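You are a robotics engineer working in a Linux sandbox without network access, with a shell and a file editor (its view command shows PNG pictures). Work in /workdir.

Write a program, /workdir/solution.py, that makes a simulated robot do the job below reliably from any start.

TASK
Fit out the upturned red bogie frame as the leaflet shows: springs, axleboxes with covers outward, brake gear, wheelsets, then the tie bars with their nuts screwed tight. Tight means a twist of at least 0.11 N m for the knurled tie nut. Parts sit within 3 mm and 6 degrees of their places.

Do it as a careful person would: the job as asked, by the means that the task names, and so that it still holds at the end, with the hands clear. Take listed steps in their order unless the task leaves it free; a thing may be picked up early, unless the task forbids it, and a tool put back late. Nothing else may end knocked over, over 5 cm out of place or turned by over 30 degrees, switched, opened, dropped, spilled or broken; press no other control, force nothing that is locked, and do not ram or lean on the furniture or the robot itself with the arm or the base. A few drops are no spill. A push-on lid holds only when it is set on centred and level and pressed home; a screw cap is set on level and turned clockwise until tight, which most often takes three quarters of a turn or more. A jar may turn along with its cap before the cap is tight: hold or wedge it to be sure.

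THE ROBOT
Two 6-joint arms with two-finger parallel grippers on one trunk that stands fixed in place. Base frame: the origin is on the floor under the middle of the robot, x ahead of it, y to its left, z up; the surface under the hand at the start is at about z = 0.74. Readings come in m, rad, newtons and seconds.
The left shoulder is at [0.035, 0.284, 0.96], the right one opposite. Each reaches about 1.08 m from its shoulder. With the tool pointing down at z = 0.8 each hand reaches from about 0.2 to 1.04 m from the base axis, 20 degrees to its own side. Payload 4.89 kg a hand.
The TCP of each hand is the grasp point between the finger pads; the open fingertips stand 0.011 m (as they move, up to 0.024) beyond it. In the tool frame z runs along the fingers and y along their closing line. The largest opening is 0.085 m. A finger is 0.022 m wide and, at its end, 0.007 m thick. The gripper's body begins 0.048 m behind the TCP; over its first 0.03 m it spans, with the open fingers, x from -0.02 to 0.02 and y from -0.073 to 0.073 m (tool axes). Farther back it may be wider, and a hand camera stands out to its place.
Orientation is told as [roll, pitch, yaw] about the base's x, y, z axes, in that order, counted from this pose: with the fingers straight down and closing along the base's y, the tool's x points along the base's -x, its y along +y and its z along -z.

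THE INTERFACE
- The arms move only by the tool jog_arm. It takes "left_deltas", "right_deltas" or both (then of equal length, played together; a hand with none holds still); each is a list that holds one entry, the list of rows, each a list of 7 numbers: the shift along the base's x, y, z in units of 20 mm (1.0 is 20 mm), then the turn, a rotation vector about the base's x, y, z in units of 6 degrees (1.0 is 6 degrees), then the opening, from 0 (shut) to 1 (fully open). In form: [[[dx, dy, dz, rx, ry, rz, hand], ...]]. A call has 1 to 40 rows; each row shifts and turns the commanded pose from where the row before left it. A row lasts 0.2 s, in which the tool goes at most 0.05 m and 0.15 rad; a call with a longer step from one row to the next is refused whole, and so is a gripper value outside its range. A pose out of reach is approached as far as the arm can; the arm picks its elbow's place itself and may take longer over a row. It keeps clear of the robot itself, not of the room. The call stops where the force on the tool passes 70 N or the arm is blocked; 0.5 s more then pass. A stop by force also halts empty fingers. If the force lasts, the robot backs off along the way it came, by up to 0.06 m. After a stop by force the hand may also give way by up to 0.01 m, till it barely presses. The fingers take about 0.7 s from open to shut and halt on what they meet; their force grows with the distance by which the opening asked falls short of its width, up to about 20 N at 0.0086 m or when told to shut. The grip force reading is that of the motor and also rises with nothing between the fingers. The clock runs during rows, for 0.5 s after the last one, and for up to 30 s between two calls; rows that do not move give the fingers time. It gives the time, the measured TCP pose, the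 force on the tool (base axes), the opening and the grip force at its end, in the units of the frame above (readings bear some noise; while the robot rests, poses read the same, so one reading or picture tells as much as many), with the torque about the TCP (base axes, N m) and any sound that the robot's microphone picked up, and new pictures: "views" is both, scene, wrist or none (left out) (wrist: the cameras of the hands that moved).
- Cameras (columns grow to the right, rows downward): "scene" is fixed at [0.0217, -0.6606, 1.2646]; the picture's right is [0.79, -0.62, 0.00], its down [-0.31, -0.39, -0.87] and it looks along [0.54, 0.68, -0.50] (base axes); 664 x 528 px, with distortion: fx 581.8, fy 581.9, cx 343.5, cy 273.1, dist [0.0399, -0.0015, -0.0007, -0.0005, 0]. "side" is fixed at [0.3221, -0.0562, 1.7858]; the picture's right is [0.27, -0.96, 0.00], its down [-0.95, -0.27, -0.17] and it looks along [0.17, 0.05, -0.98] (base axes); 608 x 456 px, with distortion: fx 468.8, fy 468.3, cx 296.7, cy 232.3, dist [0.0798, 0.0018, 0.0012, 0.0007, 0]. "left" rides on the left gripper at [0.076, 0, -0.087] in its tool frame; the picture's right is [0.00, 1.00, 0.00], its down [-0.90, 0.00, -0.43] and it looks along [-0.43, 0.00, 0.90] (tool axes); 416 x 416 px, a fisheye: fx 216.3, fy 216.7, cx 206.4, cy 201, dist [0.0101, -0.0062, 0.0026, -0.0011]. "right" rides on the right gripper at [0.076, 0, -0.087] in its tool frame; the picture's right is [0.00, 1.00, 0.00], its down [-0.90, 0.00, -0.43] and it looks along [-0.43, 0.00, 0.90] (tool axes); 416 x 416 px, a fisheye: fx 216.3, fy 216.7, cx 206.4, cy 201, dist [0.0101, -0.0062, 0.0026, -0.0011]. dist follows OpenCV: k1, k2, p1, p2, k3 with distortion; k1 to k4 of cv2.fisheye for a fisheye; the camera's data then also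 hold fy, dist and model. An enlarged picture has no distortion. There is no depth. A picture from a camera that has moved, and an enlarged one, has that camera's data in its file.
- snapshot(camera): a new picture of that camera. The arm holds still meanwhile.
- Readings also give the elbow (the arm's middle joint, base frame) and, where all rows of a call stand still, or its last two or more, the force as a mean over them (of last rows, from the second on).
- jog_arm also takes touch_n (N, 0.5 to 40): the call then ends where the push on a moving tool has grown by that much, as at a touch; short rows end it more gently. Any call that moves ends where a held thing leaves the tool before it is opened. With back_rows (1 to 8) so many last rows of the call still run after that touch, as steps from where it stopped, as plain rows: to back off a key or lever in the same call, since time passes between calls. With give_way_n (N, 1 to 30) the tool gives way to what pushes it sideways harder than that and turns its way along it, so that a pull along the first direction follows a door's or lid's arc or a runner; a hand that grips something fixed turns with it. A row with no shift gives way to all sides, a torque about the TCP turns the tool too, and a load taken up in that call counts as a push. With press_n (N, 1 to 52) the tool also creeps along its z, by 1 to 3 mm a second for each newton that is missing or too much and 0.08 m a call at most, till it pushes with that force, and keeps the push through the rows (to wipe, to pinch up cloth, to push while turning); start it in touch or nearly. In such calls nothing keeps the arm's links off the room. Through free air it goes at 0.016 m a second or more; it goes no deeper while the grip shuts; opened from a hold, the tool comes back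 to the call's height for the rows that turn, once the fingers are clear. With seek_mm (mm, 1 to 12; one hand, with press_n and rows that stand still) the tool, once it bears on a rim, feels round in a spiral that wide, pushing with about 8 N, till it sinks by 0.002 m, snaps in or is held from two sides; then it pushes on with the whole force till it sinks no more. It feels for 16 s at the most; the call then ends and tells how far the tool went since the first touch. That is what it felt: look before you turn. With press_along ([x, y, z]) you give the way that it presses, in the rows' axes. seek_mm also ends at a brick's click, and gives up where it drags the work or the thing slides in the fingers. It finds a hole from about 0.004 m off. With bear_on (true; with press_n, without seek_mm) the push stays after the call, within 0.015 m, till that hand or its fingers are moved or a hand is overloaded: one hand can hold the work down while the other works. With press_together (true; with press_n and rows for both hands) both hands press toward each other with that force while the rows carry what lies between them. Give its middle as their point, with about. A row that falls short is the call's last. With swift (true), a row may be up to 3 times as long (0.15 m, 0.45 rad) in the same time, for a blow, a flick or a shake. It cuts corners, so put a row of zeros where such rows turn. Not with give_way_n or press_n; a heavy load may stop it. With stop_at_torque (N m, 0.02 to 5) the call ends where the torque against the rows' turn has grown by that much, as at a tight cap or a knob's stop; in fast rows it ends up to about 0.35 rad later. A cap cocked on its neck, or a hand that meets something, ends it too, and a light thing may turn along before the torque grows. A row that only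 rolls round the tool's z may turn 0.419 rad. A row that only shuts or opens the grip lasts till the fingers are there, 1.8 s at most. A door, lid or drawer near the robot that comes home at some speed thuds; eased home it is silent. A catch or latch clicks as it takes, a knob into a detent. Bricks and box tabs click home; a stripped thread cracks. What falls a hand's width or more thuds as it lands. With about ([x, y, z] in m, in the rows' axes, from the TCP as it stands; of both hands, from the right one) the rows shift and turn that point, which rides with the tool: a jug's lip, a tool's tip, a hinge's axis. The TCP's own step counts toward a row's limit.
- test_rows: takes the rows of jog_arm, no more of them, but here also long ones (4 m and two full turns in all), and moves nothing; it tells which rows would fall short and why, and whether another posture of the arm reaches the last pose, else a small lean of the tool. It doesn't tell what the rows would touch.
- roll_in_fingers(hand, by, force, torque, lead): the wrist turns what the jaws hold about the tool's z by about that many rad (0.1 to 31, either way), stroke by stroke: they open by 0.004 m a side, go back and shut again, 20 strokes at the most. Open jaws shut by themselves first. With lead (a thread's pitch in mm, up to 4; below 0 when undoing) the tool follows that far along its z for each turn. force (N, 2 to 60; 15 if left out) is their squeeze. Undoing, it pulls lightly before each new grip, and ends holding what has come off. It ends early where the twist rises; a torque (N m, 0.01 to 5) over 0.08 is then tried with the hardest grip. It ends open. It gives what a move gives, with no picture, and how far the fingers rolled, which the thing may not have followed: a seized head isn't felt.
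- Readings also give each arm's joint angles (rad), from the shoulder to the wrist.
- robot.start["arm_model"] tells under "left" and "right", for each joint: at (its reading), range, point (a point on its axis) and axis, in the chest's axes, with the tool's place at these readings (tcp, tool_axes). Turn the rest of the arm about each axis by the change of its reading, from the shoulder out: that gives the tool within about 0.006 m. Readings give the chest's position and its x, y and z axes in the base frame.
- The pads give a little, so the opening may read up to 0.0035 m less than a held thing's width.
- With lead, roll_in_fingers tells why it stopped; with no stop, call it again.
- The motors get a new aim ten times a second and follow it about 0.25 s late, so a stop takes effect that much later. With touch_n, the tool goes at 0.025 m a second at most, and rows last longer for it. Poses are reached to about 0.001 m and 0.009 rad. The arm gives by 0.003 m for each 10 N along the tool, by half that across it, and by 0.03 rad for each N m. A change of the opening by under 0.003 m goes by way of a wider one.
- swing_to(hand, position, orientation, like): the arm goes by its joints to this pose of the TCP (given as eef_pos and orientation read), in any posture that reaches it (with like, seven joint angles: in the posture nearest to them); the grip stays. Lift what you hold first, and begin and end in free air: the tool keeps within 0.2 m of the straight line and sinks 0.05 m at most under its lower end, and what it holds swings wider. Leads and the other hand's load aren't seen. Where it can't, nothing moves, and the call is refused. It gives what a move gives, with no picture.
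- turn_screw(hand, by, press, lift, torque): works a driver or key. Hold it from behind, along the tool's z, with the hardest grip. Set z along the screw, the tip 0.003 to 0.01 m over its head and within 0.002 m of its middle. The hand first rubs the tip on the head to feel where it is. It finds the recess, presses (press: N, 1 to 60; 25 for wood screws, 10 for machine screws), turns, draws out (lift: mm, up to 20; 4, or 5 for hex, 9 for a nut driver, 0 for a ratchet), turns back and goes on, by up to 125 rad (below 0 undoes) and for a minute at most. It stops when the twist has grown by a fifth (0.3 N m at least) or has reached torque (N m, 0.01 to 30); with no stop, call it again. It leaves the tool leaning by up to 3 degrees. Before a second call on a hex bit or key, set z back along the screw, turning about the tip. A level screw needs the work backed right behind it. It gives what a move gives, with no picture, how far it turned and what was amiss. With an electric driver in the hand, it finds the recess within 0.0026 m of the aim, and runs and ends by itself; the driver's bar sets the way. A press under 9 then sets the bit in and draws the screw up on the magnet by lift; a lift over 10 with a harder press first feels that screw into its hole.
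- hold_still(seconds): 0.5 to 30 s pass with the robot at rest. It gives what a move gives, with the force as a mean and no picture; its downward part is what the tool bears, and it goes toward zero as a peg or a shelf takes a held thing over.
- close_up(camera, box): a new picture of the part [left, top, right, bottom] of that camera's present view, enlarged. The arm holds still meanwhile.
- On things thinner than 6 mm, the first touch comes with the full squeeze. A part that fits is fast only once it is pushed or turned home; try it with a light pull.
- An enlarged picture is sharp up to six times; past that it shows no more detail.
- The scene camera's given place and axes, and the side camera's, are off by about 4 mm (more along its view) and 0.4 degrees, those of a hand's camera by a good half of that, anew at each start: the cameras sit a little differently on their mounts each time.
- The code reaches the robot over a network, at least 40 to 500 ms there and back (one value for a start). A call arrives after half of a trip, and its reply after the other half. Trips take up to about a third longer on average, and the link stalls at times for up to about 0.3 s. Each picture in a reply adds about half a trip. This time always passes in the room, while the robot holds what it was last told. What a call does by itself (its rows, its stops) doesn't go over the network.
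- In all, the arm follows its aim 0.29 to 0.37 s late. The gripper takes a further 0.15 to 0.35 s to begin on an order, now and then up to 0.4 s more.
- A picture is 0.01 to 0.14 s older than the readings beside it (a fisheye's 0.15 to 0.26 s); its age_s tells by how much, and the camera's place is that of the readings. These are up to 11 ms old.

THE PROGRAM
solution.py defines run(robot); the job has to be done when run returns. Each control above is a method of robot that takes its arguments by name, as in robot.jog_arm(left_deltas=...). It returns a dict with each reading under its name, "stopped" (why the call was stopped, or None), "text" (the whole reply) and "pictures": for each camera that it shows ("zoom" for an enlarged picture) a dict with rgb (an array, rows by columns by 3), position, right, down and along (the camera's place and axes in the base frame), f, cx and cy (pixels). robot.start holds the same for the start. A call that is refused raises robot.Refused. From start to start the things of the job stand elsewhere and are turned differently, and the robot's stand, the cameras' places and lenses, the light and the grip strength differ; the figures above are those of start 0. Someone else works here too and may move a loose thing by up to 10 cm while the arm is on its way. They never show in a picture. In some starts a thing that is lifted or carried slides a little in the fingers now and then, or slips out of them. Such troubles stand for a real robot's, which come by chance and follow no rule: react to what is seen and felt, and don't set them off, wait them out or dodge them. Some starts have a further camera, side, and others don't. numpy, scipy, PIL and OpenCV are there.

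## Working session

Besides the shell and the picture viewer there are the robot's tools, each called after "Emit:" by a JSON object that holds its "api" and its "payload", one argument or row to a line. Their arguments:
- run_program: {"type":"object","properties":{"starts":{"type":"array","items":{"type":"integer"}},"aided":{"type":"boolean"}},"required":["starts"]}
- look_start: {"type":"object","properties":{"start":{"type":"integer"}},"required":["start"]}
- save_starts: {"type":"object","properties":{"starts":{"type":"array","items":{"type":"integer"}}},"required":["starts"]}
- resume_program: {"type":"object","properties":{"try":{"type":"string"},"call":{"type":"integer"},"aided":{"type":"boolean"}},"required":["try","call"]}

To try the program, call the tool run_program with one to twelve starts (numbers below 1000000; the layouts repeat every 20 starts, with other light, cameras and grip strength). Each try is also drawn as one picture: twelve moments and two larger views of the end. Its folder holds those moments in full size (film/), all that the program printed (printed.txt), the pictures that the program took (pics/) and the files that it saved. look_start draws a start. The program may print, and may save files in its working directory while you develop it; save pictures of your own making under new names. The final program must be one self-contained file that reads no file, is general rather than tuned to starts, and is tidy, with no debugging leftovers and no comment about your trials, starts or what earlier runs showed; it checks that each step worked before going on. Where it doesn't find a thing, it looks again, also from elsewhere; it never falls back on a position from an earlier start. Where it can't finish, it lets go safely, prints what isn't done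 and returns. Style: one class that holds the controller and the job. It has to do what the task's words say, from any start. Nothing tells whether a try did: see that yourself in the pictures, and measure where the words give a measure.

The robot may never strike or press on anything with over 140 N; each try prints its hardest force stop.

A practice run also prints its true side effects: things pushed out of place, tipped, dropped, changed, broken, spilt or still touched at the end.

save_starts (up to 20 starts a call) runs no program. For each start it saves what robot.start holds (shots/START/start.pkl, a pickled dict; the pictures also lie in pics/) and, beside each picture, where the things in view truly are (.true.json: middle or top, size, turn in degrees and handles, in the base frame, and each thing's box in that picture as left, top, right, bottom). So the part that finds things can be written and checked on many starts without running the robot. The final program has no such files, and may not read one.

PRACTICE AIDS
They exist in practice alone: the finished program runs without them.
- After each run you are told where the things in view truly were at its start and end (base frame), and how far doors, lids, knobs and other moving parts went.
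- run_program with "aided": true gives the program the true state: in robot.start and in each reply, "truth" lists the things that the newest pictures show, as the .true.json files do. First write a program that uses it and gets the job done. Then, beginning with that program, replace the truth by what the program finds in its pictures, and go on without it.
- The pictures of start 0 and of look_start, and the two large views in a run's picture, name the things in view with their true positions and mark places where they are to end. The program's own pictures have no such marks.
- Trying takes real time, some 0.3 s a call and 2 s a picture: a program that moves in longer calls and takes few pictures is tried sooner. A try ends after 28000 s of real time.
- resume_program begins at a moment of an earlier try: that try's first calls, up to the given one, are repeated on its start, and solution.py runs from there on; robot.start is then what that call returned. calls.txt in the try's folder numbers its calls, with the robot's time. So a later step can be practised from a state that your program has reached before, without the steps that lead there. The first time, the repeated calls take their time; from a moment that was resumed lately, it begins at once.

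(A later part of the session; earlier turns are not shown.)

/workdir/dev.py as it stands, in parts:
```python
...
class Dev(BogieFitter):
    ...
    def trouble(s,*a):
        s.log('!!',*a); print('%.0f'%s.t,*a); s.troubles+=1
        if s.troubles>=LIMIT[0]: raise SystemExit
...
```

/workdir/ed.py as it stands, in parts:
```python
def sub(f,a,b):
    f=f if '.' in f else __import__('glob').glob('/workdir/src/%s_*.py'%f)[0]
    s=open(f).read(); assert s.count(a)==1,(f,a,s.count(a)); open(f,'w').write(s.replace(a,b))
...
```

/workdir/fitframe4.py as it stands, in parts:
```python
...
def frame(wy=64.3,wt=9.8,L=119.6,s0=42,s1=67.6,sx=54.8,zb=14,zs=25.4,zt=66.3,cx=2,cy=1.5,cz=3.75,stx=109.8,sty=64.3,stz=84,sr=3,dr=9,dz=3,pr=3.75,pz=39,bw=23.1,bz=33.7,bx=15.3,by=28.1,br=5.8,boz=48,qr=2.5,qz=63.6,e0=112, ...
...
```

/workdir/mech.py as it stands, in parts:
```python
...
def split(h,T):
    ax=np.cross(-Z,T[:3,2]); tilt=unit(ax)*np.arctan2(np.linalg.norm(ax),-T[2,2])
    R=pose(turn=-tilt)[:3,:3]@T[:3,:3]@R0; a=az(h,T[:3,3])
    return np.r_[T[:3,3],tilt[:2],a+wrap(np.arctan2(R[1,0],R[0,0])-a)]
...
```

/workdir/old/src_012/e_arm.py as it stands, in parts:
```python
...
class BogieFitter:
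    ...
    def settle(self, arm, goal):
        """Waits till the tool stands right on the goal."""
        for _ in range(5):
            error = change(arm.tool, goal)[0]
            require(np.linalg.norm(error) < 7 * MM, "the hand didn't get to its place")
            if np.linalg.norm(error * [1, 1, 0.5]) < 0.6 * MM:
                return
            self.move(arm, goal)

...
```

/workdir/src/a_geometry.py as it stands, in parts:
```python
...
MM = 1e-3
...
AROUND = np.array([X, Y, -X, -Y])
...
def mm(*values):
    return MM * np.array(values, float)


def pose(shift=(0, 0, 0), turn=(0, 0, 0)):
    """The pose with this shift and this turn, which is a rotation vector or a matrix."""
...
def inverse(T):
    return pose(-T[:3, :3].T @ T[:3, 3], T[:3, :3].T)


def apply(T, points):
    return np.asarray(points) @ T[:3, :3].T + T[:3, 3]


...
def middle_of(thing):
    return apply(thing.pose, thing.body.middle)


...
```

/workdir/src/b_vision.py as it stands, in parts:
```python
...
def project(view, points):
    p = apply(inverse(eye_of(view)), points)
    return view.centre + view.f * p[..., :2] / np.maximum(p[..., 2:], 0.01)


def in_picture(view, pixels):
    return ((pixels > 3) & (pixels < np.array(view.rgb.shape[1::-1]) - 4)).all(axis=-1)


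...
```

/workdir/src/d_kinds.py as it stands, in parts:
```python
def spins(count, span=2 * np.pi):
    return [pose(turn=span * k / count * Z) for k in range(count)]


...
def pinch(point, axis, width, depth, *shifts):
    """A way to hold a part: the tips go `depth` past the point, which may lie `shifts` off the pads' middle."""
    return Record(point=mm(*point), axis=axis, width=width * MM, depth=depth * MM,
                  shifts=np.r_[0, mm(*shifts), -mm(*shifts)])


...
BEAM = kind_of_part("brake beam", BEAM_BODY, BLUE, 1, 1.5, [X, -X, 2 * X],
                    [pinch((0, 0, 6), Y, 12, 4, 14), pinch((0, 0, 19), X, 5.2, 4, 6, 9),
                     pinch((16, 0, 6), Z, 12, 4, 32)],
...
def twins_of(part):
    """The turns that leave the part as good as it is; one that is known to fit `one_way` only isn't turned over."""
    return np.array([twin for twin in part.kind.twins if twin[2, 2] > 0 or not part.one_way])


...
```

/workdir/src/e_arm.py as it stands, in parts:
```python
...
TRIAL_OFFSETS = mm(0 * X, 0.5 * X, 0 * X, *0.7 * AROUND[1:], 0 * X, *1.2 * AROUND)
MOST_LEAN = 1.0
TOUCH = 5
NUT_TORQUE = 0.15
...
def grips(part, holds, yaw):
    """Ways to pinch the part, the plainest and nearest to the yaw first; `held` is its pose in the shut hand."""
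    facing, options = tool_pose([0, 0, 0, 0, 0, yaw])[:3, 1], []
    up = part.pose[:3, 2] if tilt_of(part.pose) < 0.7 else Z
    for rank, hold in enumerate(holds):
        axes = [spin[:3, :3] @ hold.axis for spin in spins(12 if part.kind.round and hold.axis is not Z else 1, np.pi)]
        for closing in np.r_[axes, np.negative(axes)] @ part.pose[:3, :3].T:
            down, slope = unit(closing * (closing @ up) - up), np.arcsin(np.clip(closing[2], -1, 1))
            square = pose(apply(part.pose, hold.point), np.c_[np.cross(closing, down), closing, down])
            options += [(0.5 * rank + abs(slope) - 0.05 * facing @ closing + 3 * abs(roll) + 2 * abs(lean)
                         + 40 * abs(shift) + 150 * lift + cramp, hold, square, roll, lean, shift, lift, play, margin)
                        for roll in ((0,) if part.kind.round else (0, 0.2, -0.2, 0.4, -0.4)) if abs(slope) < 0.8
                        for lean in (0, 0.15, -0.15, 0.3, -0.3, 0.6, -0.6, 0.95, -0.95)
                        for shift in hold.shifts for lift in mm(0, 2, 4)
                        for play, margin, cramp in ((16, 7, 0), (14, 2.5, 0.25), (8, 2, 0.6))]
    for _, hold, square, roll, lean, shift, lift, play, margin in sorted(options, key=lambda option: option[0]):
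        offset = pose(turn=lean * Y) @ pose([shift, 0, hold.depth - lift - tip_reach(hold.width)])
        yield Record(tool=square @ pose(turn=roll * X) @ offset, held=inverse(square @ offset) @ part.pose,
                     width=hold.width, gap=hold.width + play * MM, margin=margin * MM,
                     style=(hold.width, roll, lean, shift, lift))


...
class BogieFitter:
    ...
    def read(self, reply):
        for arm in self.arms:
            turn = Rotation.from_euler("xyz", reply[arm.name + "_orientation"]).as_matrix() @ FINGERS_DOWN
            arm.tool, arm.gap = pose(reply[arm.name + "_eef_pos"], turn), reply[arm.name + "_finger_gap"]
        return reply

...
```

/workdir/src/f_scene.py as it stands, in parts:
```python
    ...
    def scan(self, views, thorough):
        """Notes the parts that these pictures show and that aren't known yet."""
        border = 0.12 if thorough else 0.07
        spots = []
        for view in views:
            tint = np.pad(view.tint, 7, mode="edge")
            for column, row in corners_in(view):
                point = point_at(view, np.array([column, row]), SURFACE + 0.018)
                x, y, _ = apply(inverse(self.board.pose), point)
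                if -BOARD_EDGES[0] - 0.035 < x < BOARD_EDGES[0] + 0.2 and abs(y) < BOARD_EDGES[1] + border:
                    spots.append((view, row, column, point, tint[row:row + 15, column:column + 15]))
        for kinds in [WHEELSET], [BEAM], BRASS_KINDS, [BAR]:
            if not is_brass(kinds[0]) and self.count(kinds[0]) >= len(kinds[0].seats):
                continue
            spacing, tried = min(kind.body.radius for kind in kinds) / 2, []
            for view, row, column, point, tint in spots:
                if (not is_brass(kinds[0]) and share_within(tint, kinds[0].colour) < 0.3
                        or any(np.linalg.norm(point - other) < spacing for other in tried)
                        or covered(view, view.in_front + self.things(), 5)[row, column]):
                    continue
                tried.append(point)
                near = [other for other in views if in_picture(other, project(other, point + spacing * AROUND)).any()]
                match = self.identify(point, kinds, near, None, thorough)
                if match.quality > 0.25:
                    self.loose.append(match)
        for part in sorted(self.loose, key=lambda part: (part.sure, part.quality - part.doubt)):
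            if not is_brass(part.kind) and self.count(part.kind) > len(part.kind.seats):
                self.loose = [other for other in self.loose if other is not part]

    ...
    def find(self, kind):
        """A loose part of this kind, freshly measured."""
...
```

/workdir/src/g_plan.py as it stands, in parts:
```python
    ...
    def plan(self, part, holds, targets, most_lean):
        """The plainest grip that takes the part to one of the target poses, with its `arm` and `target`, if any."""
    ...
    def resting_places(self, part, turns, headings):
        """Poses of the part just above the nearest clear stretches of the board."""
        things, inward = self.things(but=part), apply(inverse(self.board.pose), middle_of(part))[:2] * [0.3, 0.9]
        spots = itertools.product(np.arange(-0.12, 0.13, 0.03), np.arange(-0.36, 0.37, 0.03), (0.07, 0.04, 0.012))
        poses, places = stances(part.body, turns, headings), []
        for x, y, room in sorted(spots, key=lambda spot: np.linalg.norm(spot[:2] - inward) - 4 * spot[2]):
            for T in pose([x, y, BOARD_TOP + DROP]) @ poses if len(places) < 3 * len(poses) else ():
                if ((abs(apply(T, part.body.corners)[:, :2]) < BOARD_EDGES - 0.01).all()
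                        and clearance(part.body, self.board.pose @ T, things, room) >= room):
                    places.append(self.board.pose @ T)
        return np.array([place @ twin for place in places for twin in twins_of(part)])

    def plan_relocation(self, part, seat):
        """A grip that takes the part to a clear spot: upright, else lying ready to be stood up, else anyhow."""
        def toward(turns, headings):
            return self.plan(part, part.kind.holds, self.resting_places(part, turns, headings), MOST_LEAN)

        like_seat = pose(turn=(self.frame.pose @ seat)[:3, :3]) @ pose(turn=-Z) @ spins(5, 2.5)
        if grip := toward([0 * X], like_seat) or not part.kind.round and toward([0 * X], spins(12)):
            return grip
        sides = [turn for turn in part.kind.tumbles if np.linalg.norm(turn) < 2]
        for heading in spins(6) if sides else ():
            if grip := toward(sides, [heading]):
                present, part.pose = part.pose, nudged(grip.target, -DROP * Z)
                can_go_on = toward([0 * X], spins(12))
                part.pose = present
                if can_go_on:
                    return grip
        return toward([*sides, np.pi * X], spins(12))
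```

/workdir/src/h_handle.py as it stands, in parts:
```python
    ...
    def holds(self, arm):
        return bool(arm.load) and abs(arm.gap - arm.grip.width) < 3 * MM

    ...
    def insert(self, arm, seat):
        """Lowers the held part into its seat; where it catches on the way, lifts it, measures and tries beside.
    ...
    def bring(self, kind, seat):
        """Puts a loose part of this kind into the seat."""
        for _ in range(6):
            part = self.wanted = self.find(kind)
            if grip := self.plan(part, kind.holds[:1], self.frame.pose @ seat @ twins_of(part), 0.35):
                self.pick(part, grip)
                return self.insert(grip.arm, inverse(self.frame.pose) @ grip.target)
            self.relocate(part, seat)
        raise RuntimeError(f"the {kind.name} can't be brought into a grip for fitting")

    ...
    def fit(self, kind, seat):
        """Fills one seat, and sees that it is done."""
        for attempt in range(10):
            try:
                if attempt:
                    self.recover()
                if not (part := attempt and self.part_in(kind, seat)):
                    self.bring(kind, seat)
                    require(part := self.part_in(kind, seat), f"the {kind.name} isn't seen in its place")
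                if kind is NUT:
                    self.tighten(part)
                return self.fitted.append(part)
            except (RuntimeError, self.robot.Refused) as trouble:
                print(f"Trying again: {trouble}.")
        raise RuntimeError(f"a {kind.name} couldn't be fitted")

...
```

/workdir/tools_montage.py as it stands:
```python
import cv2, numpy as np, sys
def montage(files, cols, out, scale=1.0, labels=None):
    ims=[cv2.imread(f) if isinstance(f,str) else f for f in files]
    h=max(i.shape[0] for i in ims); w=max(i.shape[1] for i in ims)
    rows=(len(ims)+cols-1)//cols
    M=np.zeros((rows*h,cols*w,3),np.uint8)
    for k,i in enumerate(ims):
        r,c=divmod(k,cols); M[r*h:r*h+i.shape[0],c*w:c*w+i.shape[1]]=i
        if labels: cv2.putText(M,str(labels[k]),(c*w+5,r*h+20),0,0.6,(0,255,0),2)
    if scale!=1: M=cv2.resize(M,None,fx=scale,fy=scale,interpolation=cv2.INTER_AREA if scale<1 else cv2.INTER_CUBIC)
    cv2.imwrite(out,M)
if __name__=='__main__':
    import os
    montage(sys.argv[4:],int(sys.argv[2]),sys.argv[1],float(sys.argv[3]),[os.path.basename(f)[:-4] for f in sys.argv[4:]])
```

View /workdir/tmp/a.png

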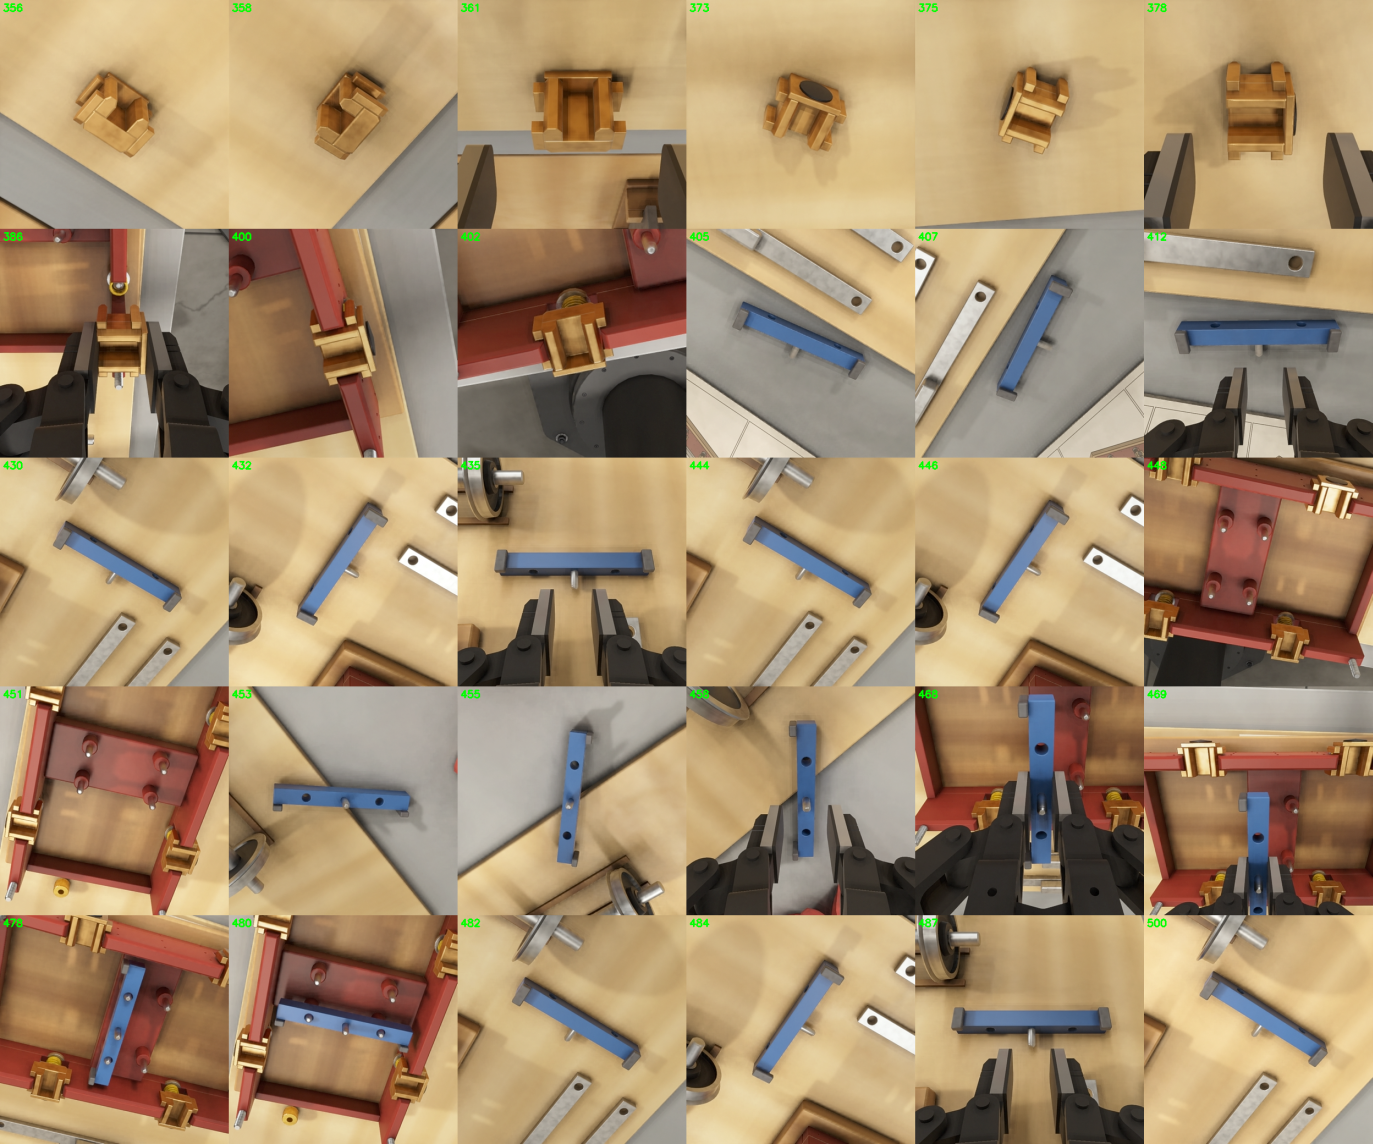

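```bash
cd /workdir && sed -n 364,386p runs/017_start110/calls.txt | tr '\n' ';'; echo; sed -n 437,453p runs/017_start110/calls.txt | tr '\n' ';'; grep -c test_rows runs/017_start110/calls.txt; tail -1 runs/017_start110/calls.txt; grep -h "gap [0-9]\.[0-9]" runs/01[0-6]*/log.txt | grep -v "gap 0\.[0-5]" | head
```

```text
364 738.1 s test_rows;365 742.9 s test_rows;366 747.8 s jog_arm;367 748.0 s close_up;368 749.3 s jog_arm;369 750.3 s jog_arm;370 751.3 s jog_arm;371 752.4 s jog_arm;372 753.4 s jog_arm;373 754.4 s jog_arm;374 756.8 s jog_arm;375 758.4 s jog_arm;376 763.8 s jog_arm;377 764.8 s jog_arm;378 765.9 s jog_arm;379 769.5 s jog_arm;380 770.5 s jog_arm;381 772.1 s jog_arm;382 774.6 s jog_arm;383 778.4 s jog_arm;384 778.5 s close_up;385 782.6 s jog_arm;386 782.8 s close_up;
437 884.8 s test_rows;438 890.8 s jog_arm;439 891.0 s close_up;440 892.2 s jog_arm;441 893.3 s jog_arm;442 894.3 s jog_arm;443 895.3 s jog_arm;444 896.3 s jog_arm;445 898.7 s jog_arm;446 899.8 s jog_arm;447 901.4 s jog_arm;448 902.4 s jog_arm;449 904.0 s jog_arm;450 906.4 s jog_arm;451 911.2 s jog_arm;452 911.4 s close_up;453 915.5 s jog_arm;394
1979 6330.1 s jog_arm
 617.5   mv l release True [610.9 341.  905.8] [ 0.   -0.01  1.14] e [-0.1 -0.2  0.7] 0.002 gap 8.1 [0.2, 0.1, 0.3] 
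 618.9   mv l release True [610.  341.6 926.9] [ 0.   -0.01  1.14] e [-0.8  0.4  1.8] 0.002 gap 8.1 [1.1, 0.1, 0.4] 
 942.4   mv l release True [558.4  99.2 906.4] [-0.   -0.01 -1.57] e [ 0.3 -0.3 -0.2] 0.001 gap 8.1 [-0.4, 0.0, -0.4] 
 943.8   mv l release True [558.2  99.6 926.3] [-0.   -0.01 -1.57] e [ 0.2  0.  -0.3] 0.001 gap 8.1 [-0.1, 1.0, -0.4] 
2046.3   mv r release True [ 339.1 -145.   903.3] [-0.    0.15 -0.02] e [-0.2  0.  -0.2] 0.001 gap 8.1 [0.7, 0.7, 0.2] 
2047.5   mv r release True [ 342.3 -145.2  922.9] [-0.    0.15 -0.02] e [-0.  -0.3 -0.3] 0.001 gap 8.1 [-0.5, 0.0, 0.2] 
1069.7   mv r release True [ 582.4 -118.1  775.1] [ 0.   -0.    1.14] e [ 0.1  0.6 -0.4] 0.002 gap 8.0 [-0.1, 0.6, -0.3] 
1072.0   mv r release True [ 581.9 -118.7  905.5] [-0.   -0.    1.14] e [-0.4  0.   0.5] 0.003 gap 8.0 [0.5, -0.8, 0.2] 
 965.1   mv l release True [714.5  21.  903.7] [-0.04  0.12 -1.44] e [ 0.2 -0.8  0.7] 0.001 gap 8.1 [1.2, -0.4, 0.0] 
 966.5   mv l release True [716.9  21.7 925.2] [-0.04  0.12 -1.44] e [ 0.  -0.9  1.4] 0.001 gap 8.1 [-0.7, 0.5, 0.7] 
```

```bash
cd /workdir && cat > cm.py <<'E'
# cm.py run lo hi : calls between zoom pics lo..hi
import sys,glob,os
run=sys.argv[1]; P=sorted(int(os.path.basename(f).split('_')[0]) for f in glob.glob(f'runs/{run}/pics/*_zoom.png')); k=0; cur=0; t0=0
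for l in open(f'runs/{run}/calls.txt'):
    n,t,_,nm=l.split()[:4]; t=float(t)
    if nm=='close_up': cur=P[k]; k+=1
    if int(sys.argv[2])<=cur<=int(sys.argv[3]): print(f'\n[{n} pic{cur} t={t:.0f}]' if nm=='close_up' else f'{n}{nm[0]}:{t-t0:.1f}',end=' ')
    t0=t
E
python cm.py 017_start110 405 540
```

```text
[361 pic405 t=721] 362j:4.1 
[363 pic407 t=725] 364t:12.7 365t:4.8 366j:4.9 
[367 pic412 t=748] 368j:1.3 369j:1.0 370j:1.0 371j:1.1 372j:1.0 373j:1.0 374j:2.4 375j:1.6 376j:5.4 377j:1.0 378j:1.1 379j:3.6 380j:1.0 381j:1.6 382j:2.5 383j:3.8 
[384 pic430 t=778] 385j:4.1 
[386 pic432 t=783] 387t:3.5 388j:5.6 
[389 pic435 t=792] 390j:1.3 391j:1.1 392j:2.4 393j:1.8 394j:1.0 395j:1.9 396j:2.4 397j:4.6 
[398 pic444 t=809] 399j:4.2 
[400 pic446 t=813] 401j:4.4 
[402 pic448 t=817] 403j:4.1 
[404 pic451 t=822] 405j:4.5 
[406 pic453 t=826] 407j:4.1 
[408 pic455 t=830] 409t:1.2 410j:7.4 
[411 pic458 t=839] 412j:1.3 413j:1.0 414j:1.0 415j:1.0 416j:1.0 417j:1.1 418j:2.4 419j:1.8 420j:4.6 
[421 pic468 t=855] 
[422 pic469 t=855] 423j:2.8 424j:1.0 425j:3.4 426j:1.0 427j:1.6 428j:1.8 429j:2.8 
[430 pic478 t=870] 431j:4.1 
[432 pic480 t=874] 433j:3.4 
[434 pic482 t=877] 435j:4.1 
[436 pic484 t=882] 437t:3.3 438j:6.0 
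[439 pic487 t=891] 440j:1.2 441j:1.1 442j:1.0 443j:1.0 444j:1.0 445j:2.4 446j:1.1 447j:1.6 448j:1.0 449j:1.6 450j:2.4 451j:4.8 
[452 pic500 t=911] 453j:4.1 
[454 pic503 t=916] 455j:4.1 
[456 pic505 t=920] 457j:4.2 
[458 pic507 t=924] 459j:3.5 
[460 pic509 t=928] 461j:4.1 
[462 pic511 t=932] 463t:8.8 464t:5.9 465t:5.0 466t:6.4 467t:6.4 468t:6.2 469t:19.6 470j:4.2 
[471 pic521 t=995] 472j:1.3 473j:1.0 474j:1.1 475j:1.0 476j:2.4 477j:1.6 478j:2.8 479j:1.0 480j:1.1 481j:3.8 482j:1.0 483j:1.6 484j:2.4 485j:3.4 
[486 pic537 t=1020] 487j:4.1 
[488 pic539 t=1025] 489t:10.0 490t:6.9 491t:6.4 492t:6.9 493t:7.4 494t:6.7 495t:21.3 496j:4.6 
```

```bash
cd /workdir && cat > solution.py <<'E'
def run(robot):
    print([l for l in robot.start['text'].split('\n') if not l.startswith(('right_','chest'))])
    robot.snapshot(camera='left')
    robot.close_up(camera='left',box=[130,170,290,330])
    for k in range(3):
        r=robot.jog_arm(left_deltas=[[[0,0,0,0,0,0,0]]*3]); print(r['left_finger_gap'],r['left_gripper_force'],r['left_contact_force'])
    robot.close_up(camera='left',box=[130,170,290,330])
E
```

```text
(no output)
```

Emit:
{"api": "resume_program", "payload": {
  "try": "017_start110",
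  "call": 393
}}

```text
start 110: the program ran to its end; ended at 804 s after 6 calls; force stops 0; side effects: brake beam a is still touched; picture: runs/018_start110/film.png
truly, at the start (base frame, m): bogie frame middle [0.622, -0.021, 0.791], turned -88.0 degrees; yellow coil spring middle [0.621, -0.432, 0.749], turned 85.0 degrees; bronze axlebox middle [0.652, -0.331, 0.759], turned 59.0 degrees; yellow coil spring middle [0.554, -0.218, 0.758], turned -59.0 degrees; bronze axlebox middle [0.834, -0.166, 0.759], turned -158.0 degrees; yellow coil spring middle [0.86, -0.373, 0.758], turned 2.0 degrees; bronze axlebox middle [0.863, -0.264, 0.759], turned 105.0 degrees; yellow coil spring middle [0.738, -0.321, 0.758], turned -172.0 degrees; bronze axlebox middle [0.776, -0.425, 0.751], turned -24.0 degrees; wheelset middle [0.65, 0.314, 0.78], turned -90.0 degrees; tie bar middle [0.792, 0.0, 0.757], turned -90.0 degrees; blue brake beam middle [0.894, 0.096, 0.748], turned 7.0 degrees; wheelset middle [0.65, 0.214, 0.78], turned -90.0 degrees; tie bar middle [0.838, 0.0, 0.757], turned -90.0 degrees; blue brake beam middle [0.706, 0.405, 0.761], turned -42.0 degrees; brass brake link middle [0.587, -0.389, 0.754], turned -40.0 degrees
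truly, at the end (base frame, m): bogie frame middle [0.622, -0.021, 0.791], turned -88.0 degrees; yellow coil spring middle [0.687, -0.075, 0.784], turned 57.0 degrees; bronze axlebox middle [0.558, -0.078, 0.803], turned -88.0 degrees; yellow coil spring middle [0.56, -0.077, 0.784], turned 24.0 degrees; bronze axlebox middle [0.689, -0.075, 0.803], turned 92.0 degrees; yellow coil spring middle [0.556, 0.031, 0.784], turned -77.0 degrees; bronze axlebox middle [0.686, 0.035, 0.803], turned 92.0 degrees; yellow coil spring middle [0.685, 0.035, 0.784], turned 102.0 degrees; bronze axlebox middle [0.554, 0.032, 0.803], turned -88.0 degrees; wheelset middle [0.65, 0.314, 0.78], turned -90.0 degrees; tie bar middle [0.792, 0.0, 0.757], turned -90.0 degrees; blue brake beam middle [0.759, 0.153, 0.757], turned -91.0 degrees; wheelset middle [0.65, 0.214, 0.78], turned -90.0 degrees; tie bar middle [0.838, 0.0, 0.757], turned -90.0 degrees; blue brake beam middle [0.706, 0.405, 0.761], turned -42.0 degrees; brass brake link middle [0.587, -0.389, 0.754], turned -40.0 degrees
['time_s: 798.6', 'left_eef_pos: [0.7595, 0.125, 0.7752]', 'left_orientation: [-0.002, 0.948, -1.573]', 'left_contact_force: [1.1, -1.3, 0.4]', 'left_mean force: [0.08, -0.5, 0.41]', 'left_moment: [0.04, -0.01, -0.02]', 'left_finger_gap: 0.0', 'left_gripper_force: 30.0', 'left_joint angles: [0.456, 1.197, 0.0, 0.757, 1.403, 2.388, -0.873]', 'left_elbow: [0.4122, 0.2411, 1.1151]', "left joints allow a turn about the tool's z of: [2.094, -3.84]"]
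0.0 29.9 [-0.4, -0.5, 0.8]
0.0 30.1 [0.1, -0.9, -0.1]
0.0 30.1 [0.9, 0.4, 0.0]
```

```bash
cd /workdir; ls runs/018_start110/pics | tail -5; python tools_montage.py tmp/a.png 3 1.1 runs/018_start110/pics/*_zoom.png runs/017_start110/pics/435_zoom.png
```

```text
441_left.png
442_zoom.json
442_zoom.png
446_zoom.json
446_zoom.png
```

View /workdir/tmp/a.png

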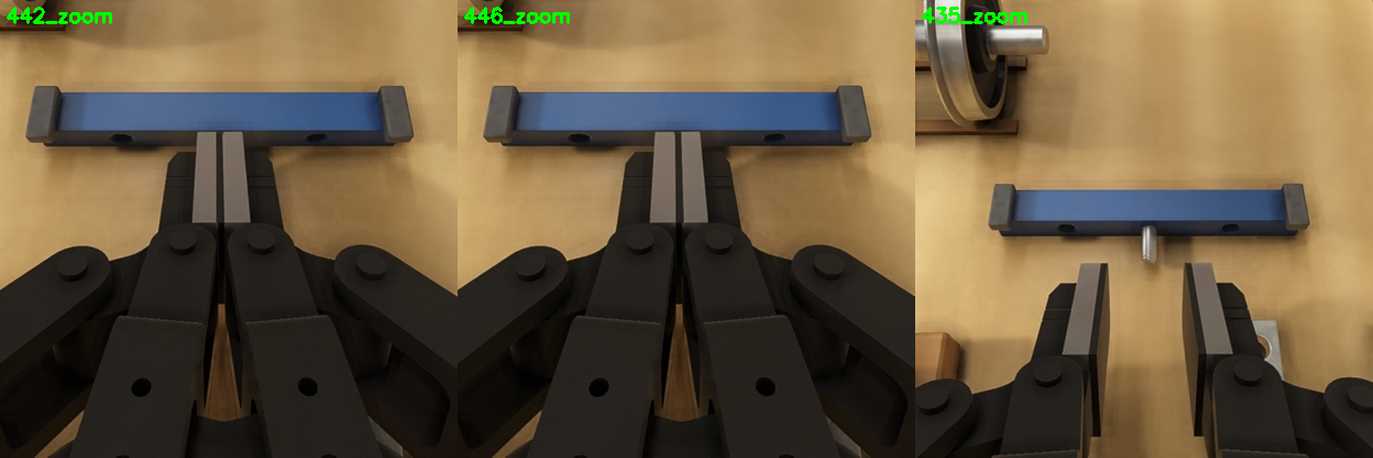

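```bash
cd /workdir && cat ed.py && cat > tmp/e1.py <<'E'
import sys; sys.path.insert(0,'/workdir')
from ed import *
sub('d','pinch((0, 0, 19), X, 5.2, 4, 6, 9),','pinch((0, 0, 19), X, 5.2, 4, 7),')
sub('e','MOST_LEAN = 1.0\n','MOST_LEAN = 1.1\nTIPPED = [0.5 * X, -0.5 * X]\n')
sub('e','for shift in hold.shifts for lift in mm(0, 2, 4)\n','for shift in hold.shifts for lift in mm(0, 2, 4) if lift < hold.width / 2\n')
sub('e','margin=margin * MM,\n                     style=','margin=margin * MM, square=not roll,\n                     style=')
sub('f','''                near = [other for other in views if in_picture(other, project(other, point + spacing * AROUND)).any()]
''','''                near = [other for other in views
                        if other is view or in_picture(other, project(other, point + spacing * AROUND)).any()]
''')
sub('f','''        """Poses of the part just above the nearest clear stretches of the board."""
        things, inward = self.things(but=part), apply(inverse(self.board.pose), middle_of(part))[:2] * [0.3, 0.9]
''','''        """Poses of the part just above clear stretches of the board: the nearest, and others after each trouble."""
        things, inward = self.things(but=part), apply(inverse(self.board.pose), middle_of(part))[:2] * [0.3, 0.9]
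        inward += 0.08 * min(part.troubles, 3) * AROUND[part.troubles % 4, :2]
''')
sub('f','''        return np.array([place @ twin for place in places for twin in twins_of(part)])
''','''        return np.reshape([place @ twin for place in places for twin in twins_of(part)], (-1, 4, 4))
''')
sub('f','''        """A grip that takes the part to a clear spot: upright, else lying ready to be stood up, else anyhow."""
        def toward(turns, headings):
            return self.plan(part, part.kind.holds, self.resting_places(part, turns, headings), MOST_LEAN)

        like_seat = pose(turn=(self.frame.pose @ seat)[:3, :3]) @ pose(turn=-Z) @ spins(5, 2.5)
        if grip := toward([0 * X], like_seat) or not part.kind.round and toward([0 * X], spins(12)):
            return grip
''','''        """A grip that takes the part to a clear spot.

        There it is to stand upright, or so little tipped that it falls upright; else it lies ready to be stood up, or
        else anyhow.
        """
        def toward(turns, headings):
            return self.plan(part, part.kind.holds, self.resting_places(part, turns, headings), MOST_LEAN)

        def upright():
            like_seat = pose(turn=(self.frame.pose @ seat)[:3, :3]) @ pose(turn=-Z) @ spins(5, 2.5)
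            return (toward([0 * X], like_seat)
                    or not part.kind.round and (toward([0 * X], spins(12)) or toward(TIPPED, spins(12))))

        if grip := upright():
            return grip
''')
sub('f','can_go_on = toward([0 * X], spins(12))','can_go_on = upright()')
sub('h','''        for _ in range(6):
            part = self.wanted = self.find(kind)
            if grip := self.plan(part, kind.holds[:1], self.frame.pose @ seat @ twins_of(part), 0.35):
''','''        for _ in range(5):
            part = self.wanted = self.find(kind)
            grip = self.plan(part, kind.holds[:1], self.frame.pose @ seat @ twins_of(part), 0.35)
            if grip and grip.square:
''')
sub('h','''            except (RuntimeError, self.robot.Refused) as trouble:
                print(f"Trying''','''            except (RuntimeError, ValueError, self.robot.Refused) as trouble:
                print(f"Trying''')
sub('h','''        except (RuntimeError, self.robot.Refused) as trouble:
            left =''','''        except Exception as trouble:
            left =''')
E
python tmp/e1.py && python lint.py; ls runs/016_start90/*.pkl | sed -n 84,100p | xargs -n1 basename | tr '\n' ' '; grep -n "SEAT\|ident" runs/016_start90/log.txt | sed -n 14,26p
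```

```text
def sub(f,a,b):
    f=f if '.' in f else __import__('glob').glob('/workdir/src/%s_*.py'%f)[0]
    s=open(f).read(); assert s.count(a)==1,(f,a,s.count(a)); open(f,'w').write(s.replace(a,b))
def between(f,a,b,new):
    f=f if '.' in f else __import__('glob').glob('/workdir/src/%s_*.py'%f)[0]
    s=open(f).read(); i=s.index(a); j=s.index(b,i) if b else len(s); open(f,'w').write(s[:i]+new+s[j:])
v084_look_at_load.pkl v085_part_in.pkl v086_part_in.pkl v087_inspect.pkl v088_inspect.pkl v089_pick.pkl v090_inspect.pkl v091_inspect.pkl v092_pick.pkl v093_inspect.pkl v094_inspect.pkl v095_pick.pkl v096_look_at_load.pkl v097_look_at_load.pkl v098_part_in.pkl v099_part_in.pkl v100_inspect.pkl 387: 578.7 SEAT axlebox True q0.78 [-0.3  0.4  0.3] tilt 0.7 cpu 64
392: 587.9  ident axlebox q0.05 [ 724.8 -461.9  749.9] tilt 180
393: 587.9  ident axlebox q0.05 [ 724.8 -461.9  749.9] tilt 180
398: 596.9  ident axlebox q0.74 [ 776.3 -425.2  751.7] tilt 90
425: 640.9  ident axlebox q0.75 [ 731.  -359.6  760.6] tilt 90
456: 688.0  ident axlebox q0.78 [ 698.8 -330.3  759.3] tilt 0
488: 731.9 SEAT axlebox True q0.81 [-0.3  0.   0.2] tilt 0.7 cpu 75
494: 746.9  ident brake beam q0.31 [890.4  95.7 752.7] tilt 0
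495: 746.9  ident brake beam q0.55 [895.   96.1 747.9] tilt 90
524: 803.5  ident brake beam q0.60 [763.9 149.8 756.5] tilt 89
549: 848.6  ident brake beam q0.59 [762.3 150.  761.8] tilt 0
583: 890.4 SEAT brake beam True q0.68 [ 0.1 -0.9  0.6] tilt 0.4 cpu 95
588: 899.1  ident brake beam q0.67 [707.5 405.6 761.5] tilt 10Traceback (most recent call last):
  File "/workdir/tmp/e1.py", line 11, in <module>
    sub('f','''        """Poses of the part just above the nearest clear stretches of the board."""
    ~~~^^^^^^^^^^^^^^^^^^^^^^^^^^^^^^^^^^^^^^^^^^^^^^^^^^^^^^^^^^^^^^^^^^^^^^^^^^^^^^^^^^^^^^^^^^^^
            things, inward = self.things(but=part), apply(inverse(self.board.pose), middle_of(part))[:2] * [0.3, 0.9]
            ^^^^^^^^^^^^^^^^^^^^^^^^^^^^^^^^^^^^^^^^^^^^^^^^^^^^^^^^^^^^^^^^^^^^^^^^^^^^^^^^^^^^^^^^^^^^^^^^^^^^^^^^^
    ...<2 lines>...
            inward += 0.08 * min(part.troubles, 3) * AROUND[part.troubles % 4, :2]
            ^^^^^^^^^^^^^^^^^^^^^^^^^^^^^^^^^^^^^^^^^^^^^^^^^^^^^^^^^^^^^^^^^^^^^^
    ''')
    ^^^^
  File "/workdir/ed.py", line 3, in sub
    s=open(f).read(); assert s.count(a)==1,(f,a,s.count(a)); open(f,'w').write(s.replace(a,b))
                             ^^^^^^^^^^^^^
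AssertionError: ('/workdir/src/f_scene.py', '        """Poses of the part just above the nearest clear stretches of the board."""\n        things, inward = self.things(but=part), apply(inverse(self.board.pose), middle_of(part))[:2] * [0.3, 0.9]\n', 0)
```

```bash
cd /workdir && cp old/src_016/*.py src/ && python - <<'E'
s=open('tmp/e1.py').read()
i=s.index("sub('f','''        \"\"\"Poses")
s=s[:i]+s[i:].replace("sub('f'","sub('g'")
open('tmp/e1.py','w').write(s)
E
python tmp/e1.py && python lint.py; sed -n 494,549p runs/016_start90/log.txt | grep -v "pic\|>s" | cut -c1-170
```

```text
1317 lines; over 120: 0
 746.9  ident brake beam q0.31 [890.4  95.7 752.7] tilt 0
 746.9  ident brake beam q0.55 [895.   96.1 747.9] tilt 90
 746.9  plan brake beam None cpu 0.0
 746.9  plan brake beam None cpu 0.7
 746.9  plan brake beam None cpu 0.6
 746.9  plan brake beam ('left', array([ 0.02, -0.15,  0.12]), array([-0.15,  0.  , -1.57]), array([14.8,  0. , 17.1]), 'gap 21 margin 7.0') cpu 0.1
 746.9  plan brake beam ('left', array([ 0.95, -0.  , -1.57]), array([-0.62,  0.  , -1.57]), array([-0.5, -0. , 28. ]), 'gap 19 margin 2.5') cpu 0.3
 779.8  pregrasp brake beam q0.60 [-0.3  0.1 -0.1] [ 0. -0. -0.]
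 785.2   mv l set_down>t True [761.6 138.7 799.8] [-0.15  0.   -1.57] e [ 0.9  1.1 -0.2] 0.006 gap 5.2 [0.0, 0.7, -1.8] 
 790.7   mv l set_down False [762.3 137.6 776.2] [-0.15  0.   -1.57] e [1.6 0.  3.2] 0.006 gap 5.2 [0.0, 0.0, 0.0] TOUCH
 791.9   mv l release True [762.8 137.3 776.2] [-0.15  0.   -1.57] e [ 1.9 -0.3 -0. ] 0.002 gap 5.2 [-0.1, -0.1, -0.5] 
 793.4   mv l release True [763.1 136.8 776.4] [-0.15  0.   -1.57] e [ 1.7 -0.6  0.2] 0.003 gap 20.8 [-0.2, 0.3, 0.5] 
 795.8   mv l release True [760.7 141.3 903.5] [-0.15  0.   -1.57] e [-0.8  0.7 -1.5] 0.002 gap 20.8 [0.0, 0.5, -0.1] 
 799.4   mv l look_from>t True [729.8 196.2 921.8] [ 0.   -0.   -0.99] e [-0.8  0.3 -0.2] 0.004 gap 85.4 [-0.7, 0.5, -0.1] 
 803.5   mv l look_from>t True [807.3 179.  922.4] [-0.   -0.   -2.59] e [0.1 0.1 0.4] 0.002 gap 85.4 [-0.4, 0.7, 0.3] 
 803.5  ident brake beam q0.60 [763.9 149.8 756.5] tilt 89
 803.5  plan brake beam None cpu 0.0
 803.5  plan brake beam ('left', array([ 0.95, -0.  , -1.57]), array([0.61, 0.02, 1.6 ]), array([-3.6,  0. , 28.1]), 'gap 21 margin 7.0') cpu 0.2
 818.2  pregrasp brake beam q0.59 [-0.1  0.6 -0. ] [ 0.   0.  -0.1]
 825.8   mv l set_down>t True [760.9 130.4 807.8] [0.61 0.02 1.6 ] e [-0.3 -0.7  1. ] 0.008 gap 5.3 [0.5, -0.3, -0.6] 
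 835.2   mv l set_down False [762.  131.8 783.3] [0.61 0.02 1.6 ] e [0.8 0.7 3.5] 0.004 gap 5.3 [-0.2, -0.7, 0.8] TOUCH
 836.2   mv l release True [762.  131.8 783.3] [0.61 0.02 1.6 ] e [ 0.7  0.6 -0. ] 0.004 gap 5.3 [0.3, 0.4, -0.3] 
 837.7   mv l release True [762.  131.8 783.3] [0.61 0.02 1.6 ] e [ 0.5  0.5 -0. ] 0.003 gap 20.7 [-0.3, -0.7, -0.3] 
 840.1   mv l release True [762.6 118.1 905.4] [0.61 0.02 1.6 ] e [ 0.7 -1.2  0.4] 0.003 gap 20.7 [-0.1, -0.6, -0.8] 
 844.5   mv l look_from>t True [793.  107.9 926.1] [-0.    0.    2.21] e [-0.4  1.6 -0.4] 0.007 gap 85.3 [0.8, -0.1, -0.4] 
 848.6   mv l look_from>t True [715.6 118.1 926.1] [ 0.   -0.    0.61] e [-0.3 -0.6 -0.4] 0.002 gap 85.3 [-0.7, 0.1, 0.4] 
 848.6  ident brake beam q0.59 [762.3 150.  761.8] tilt 0
```

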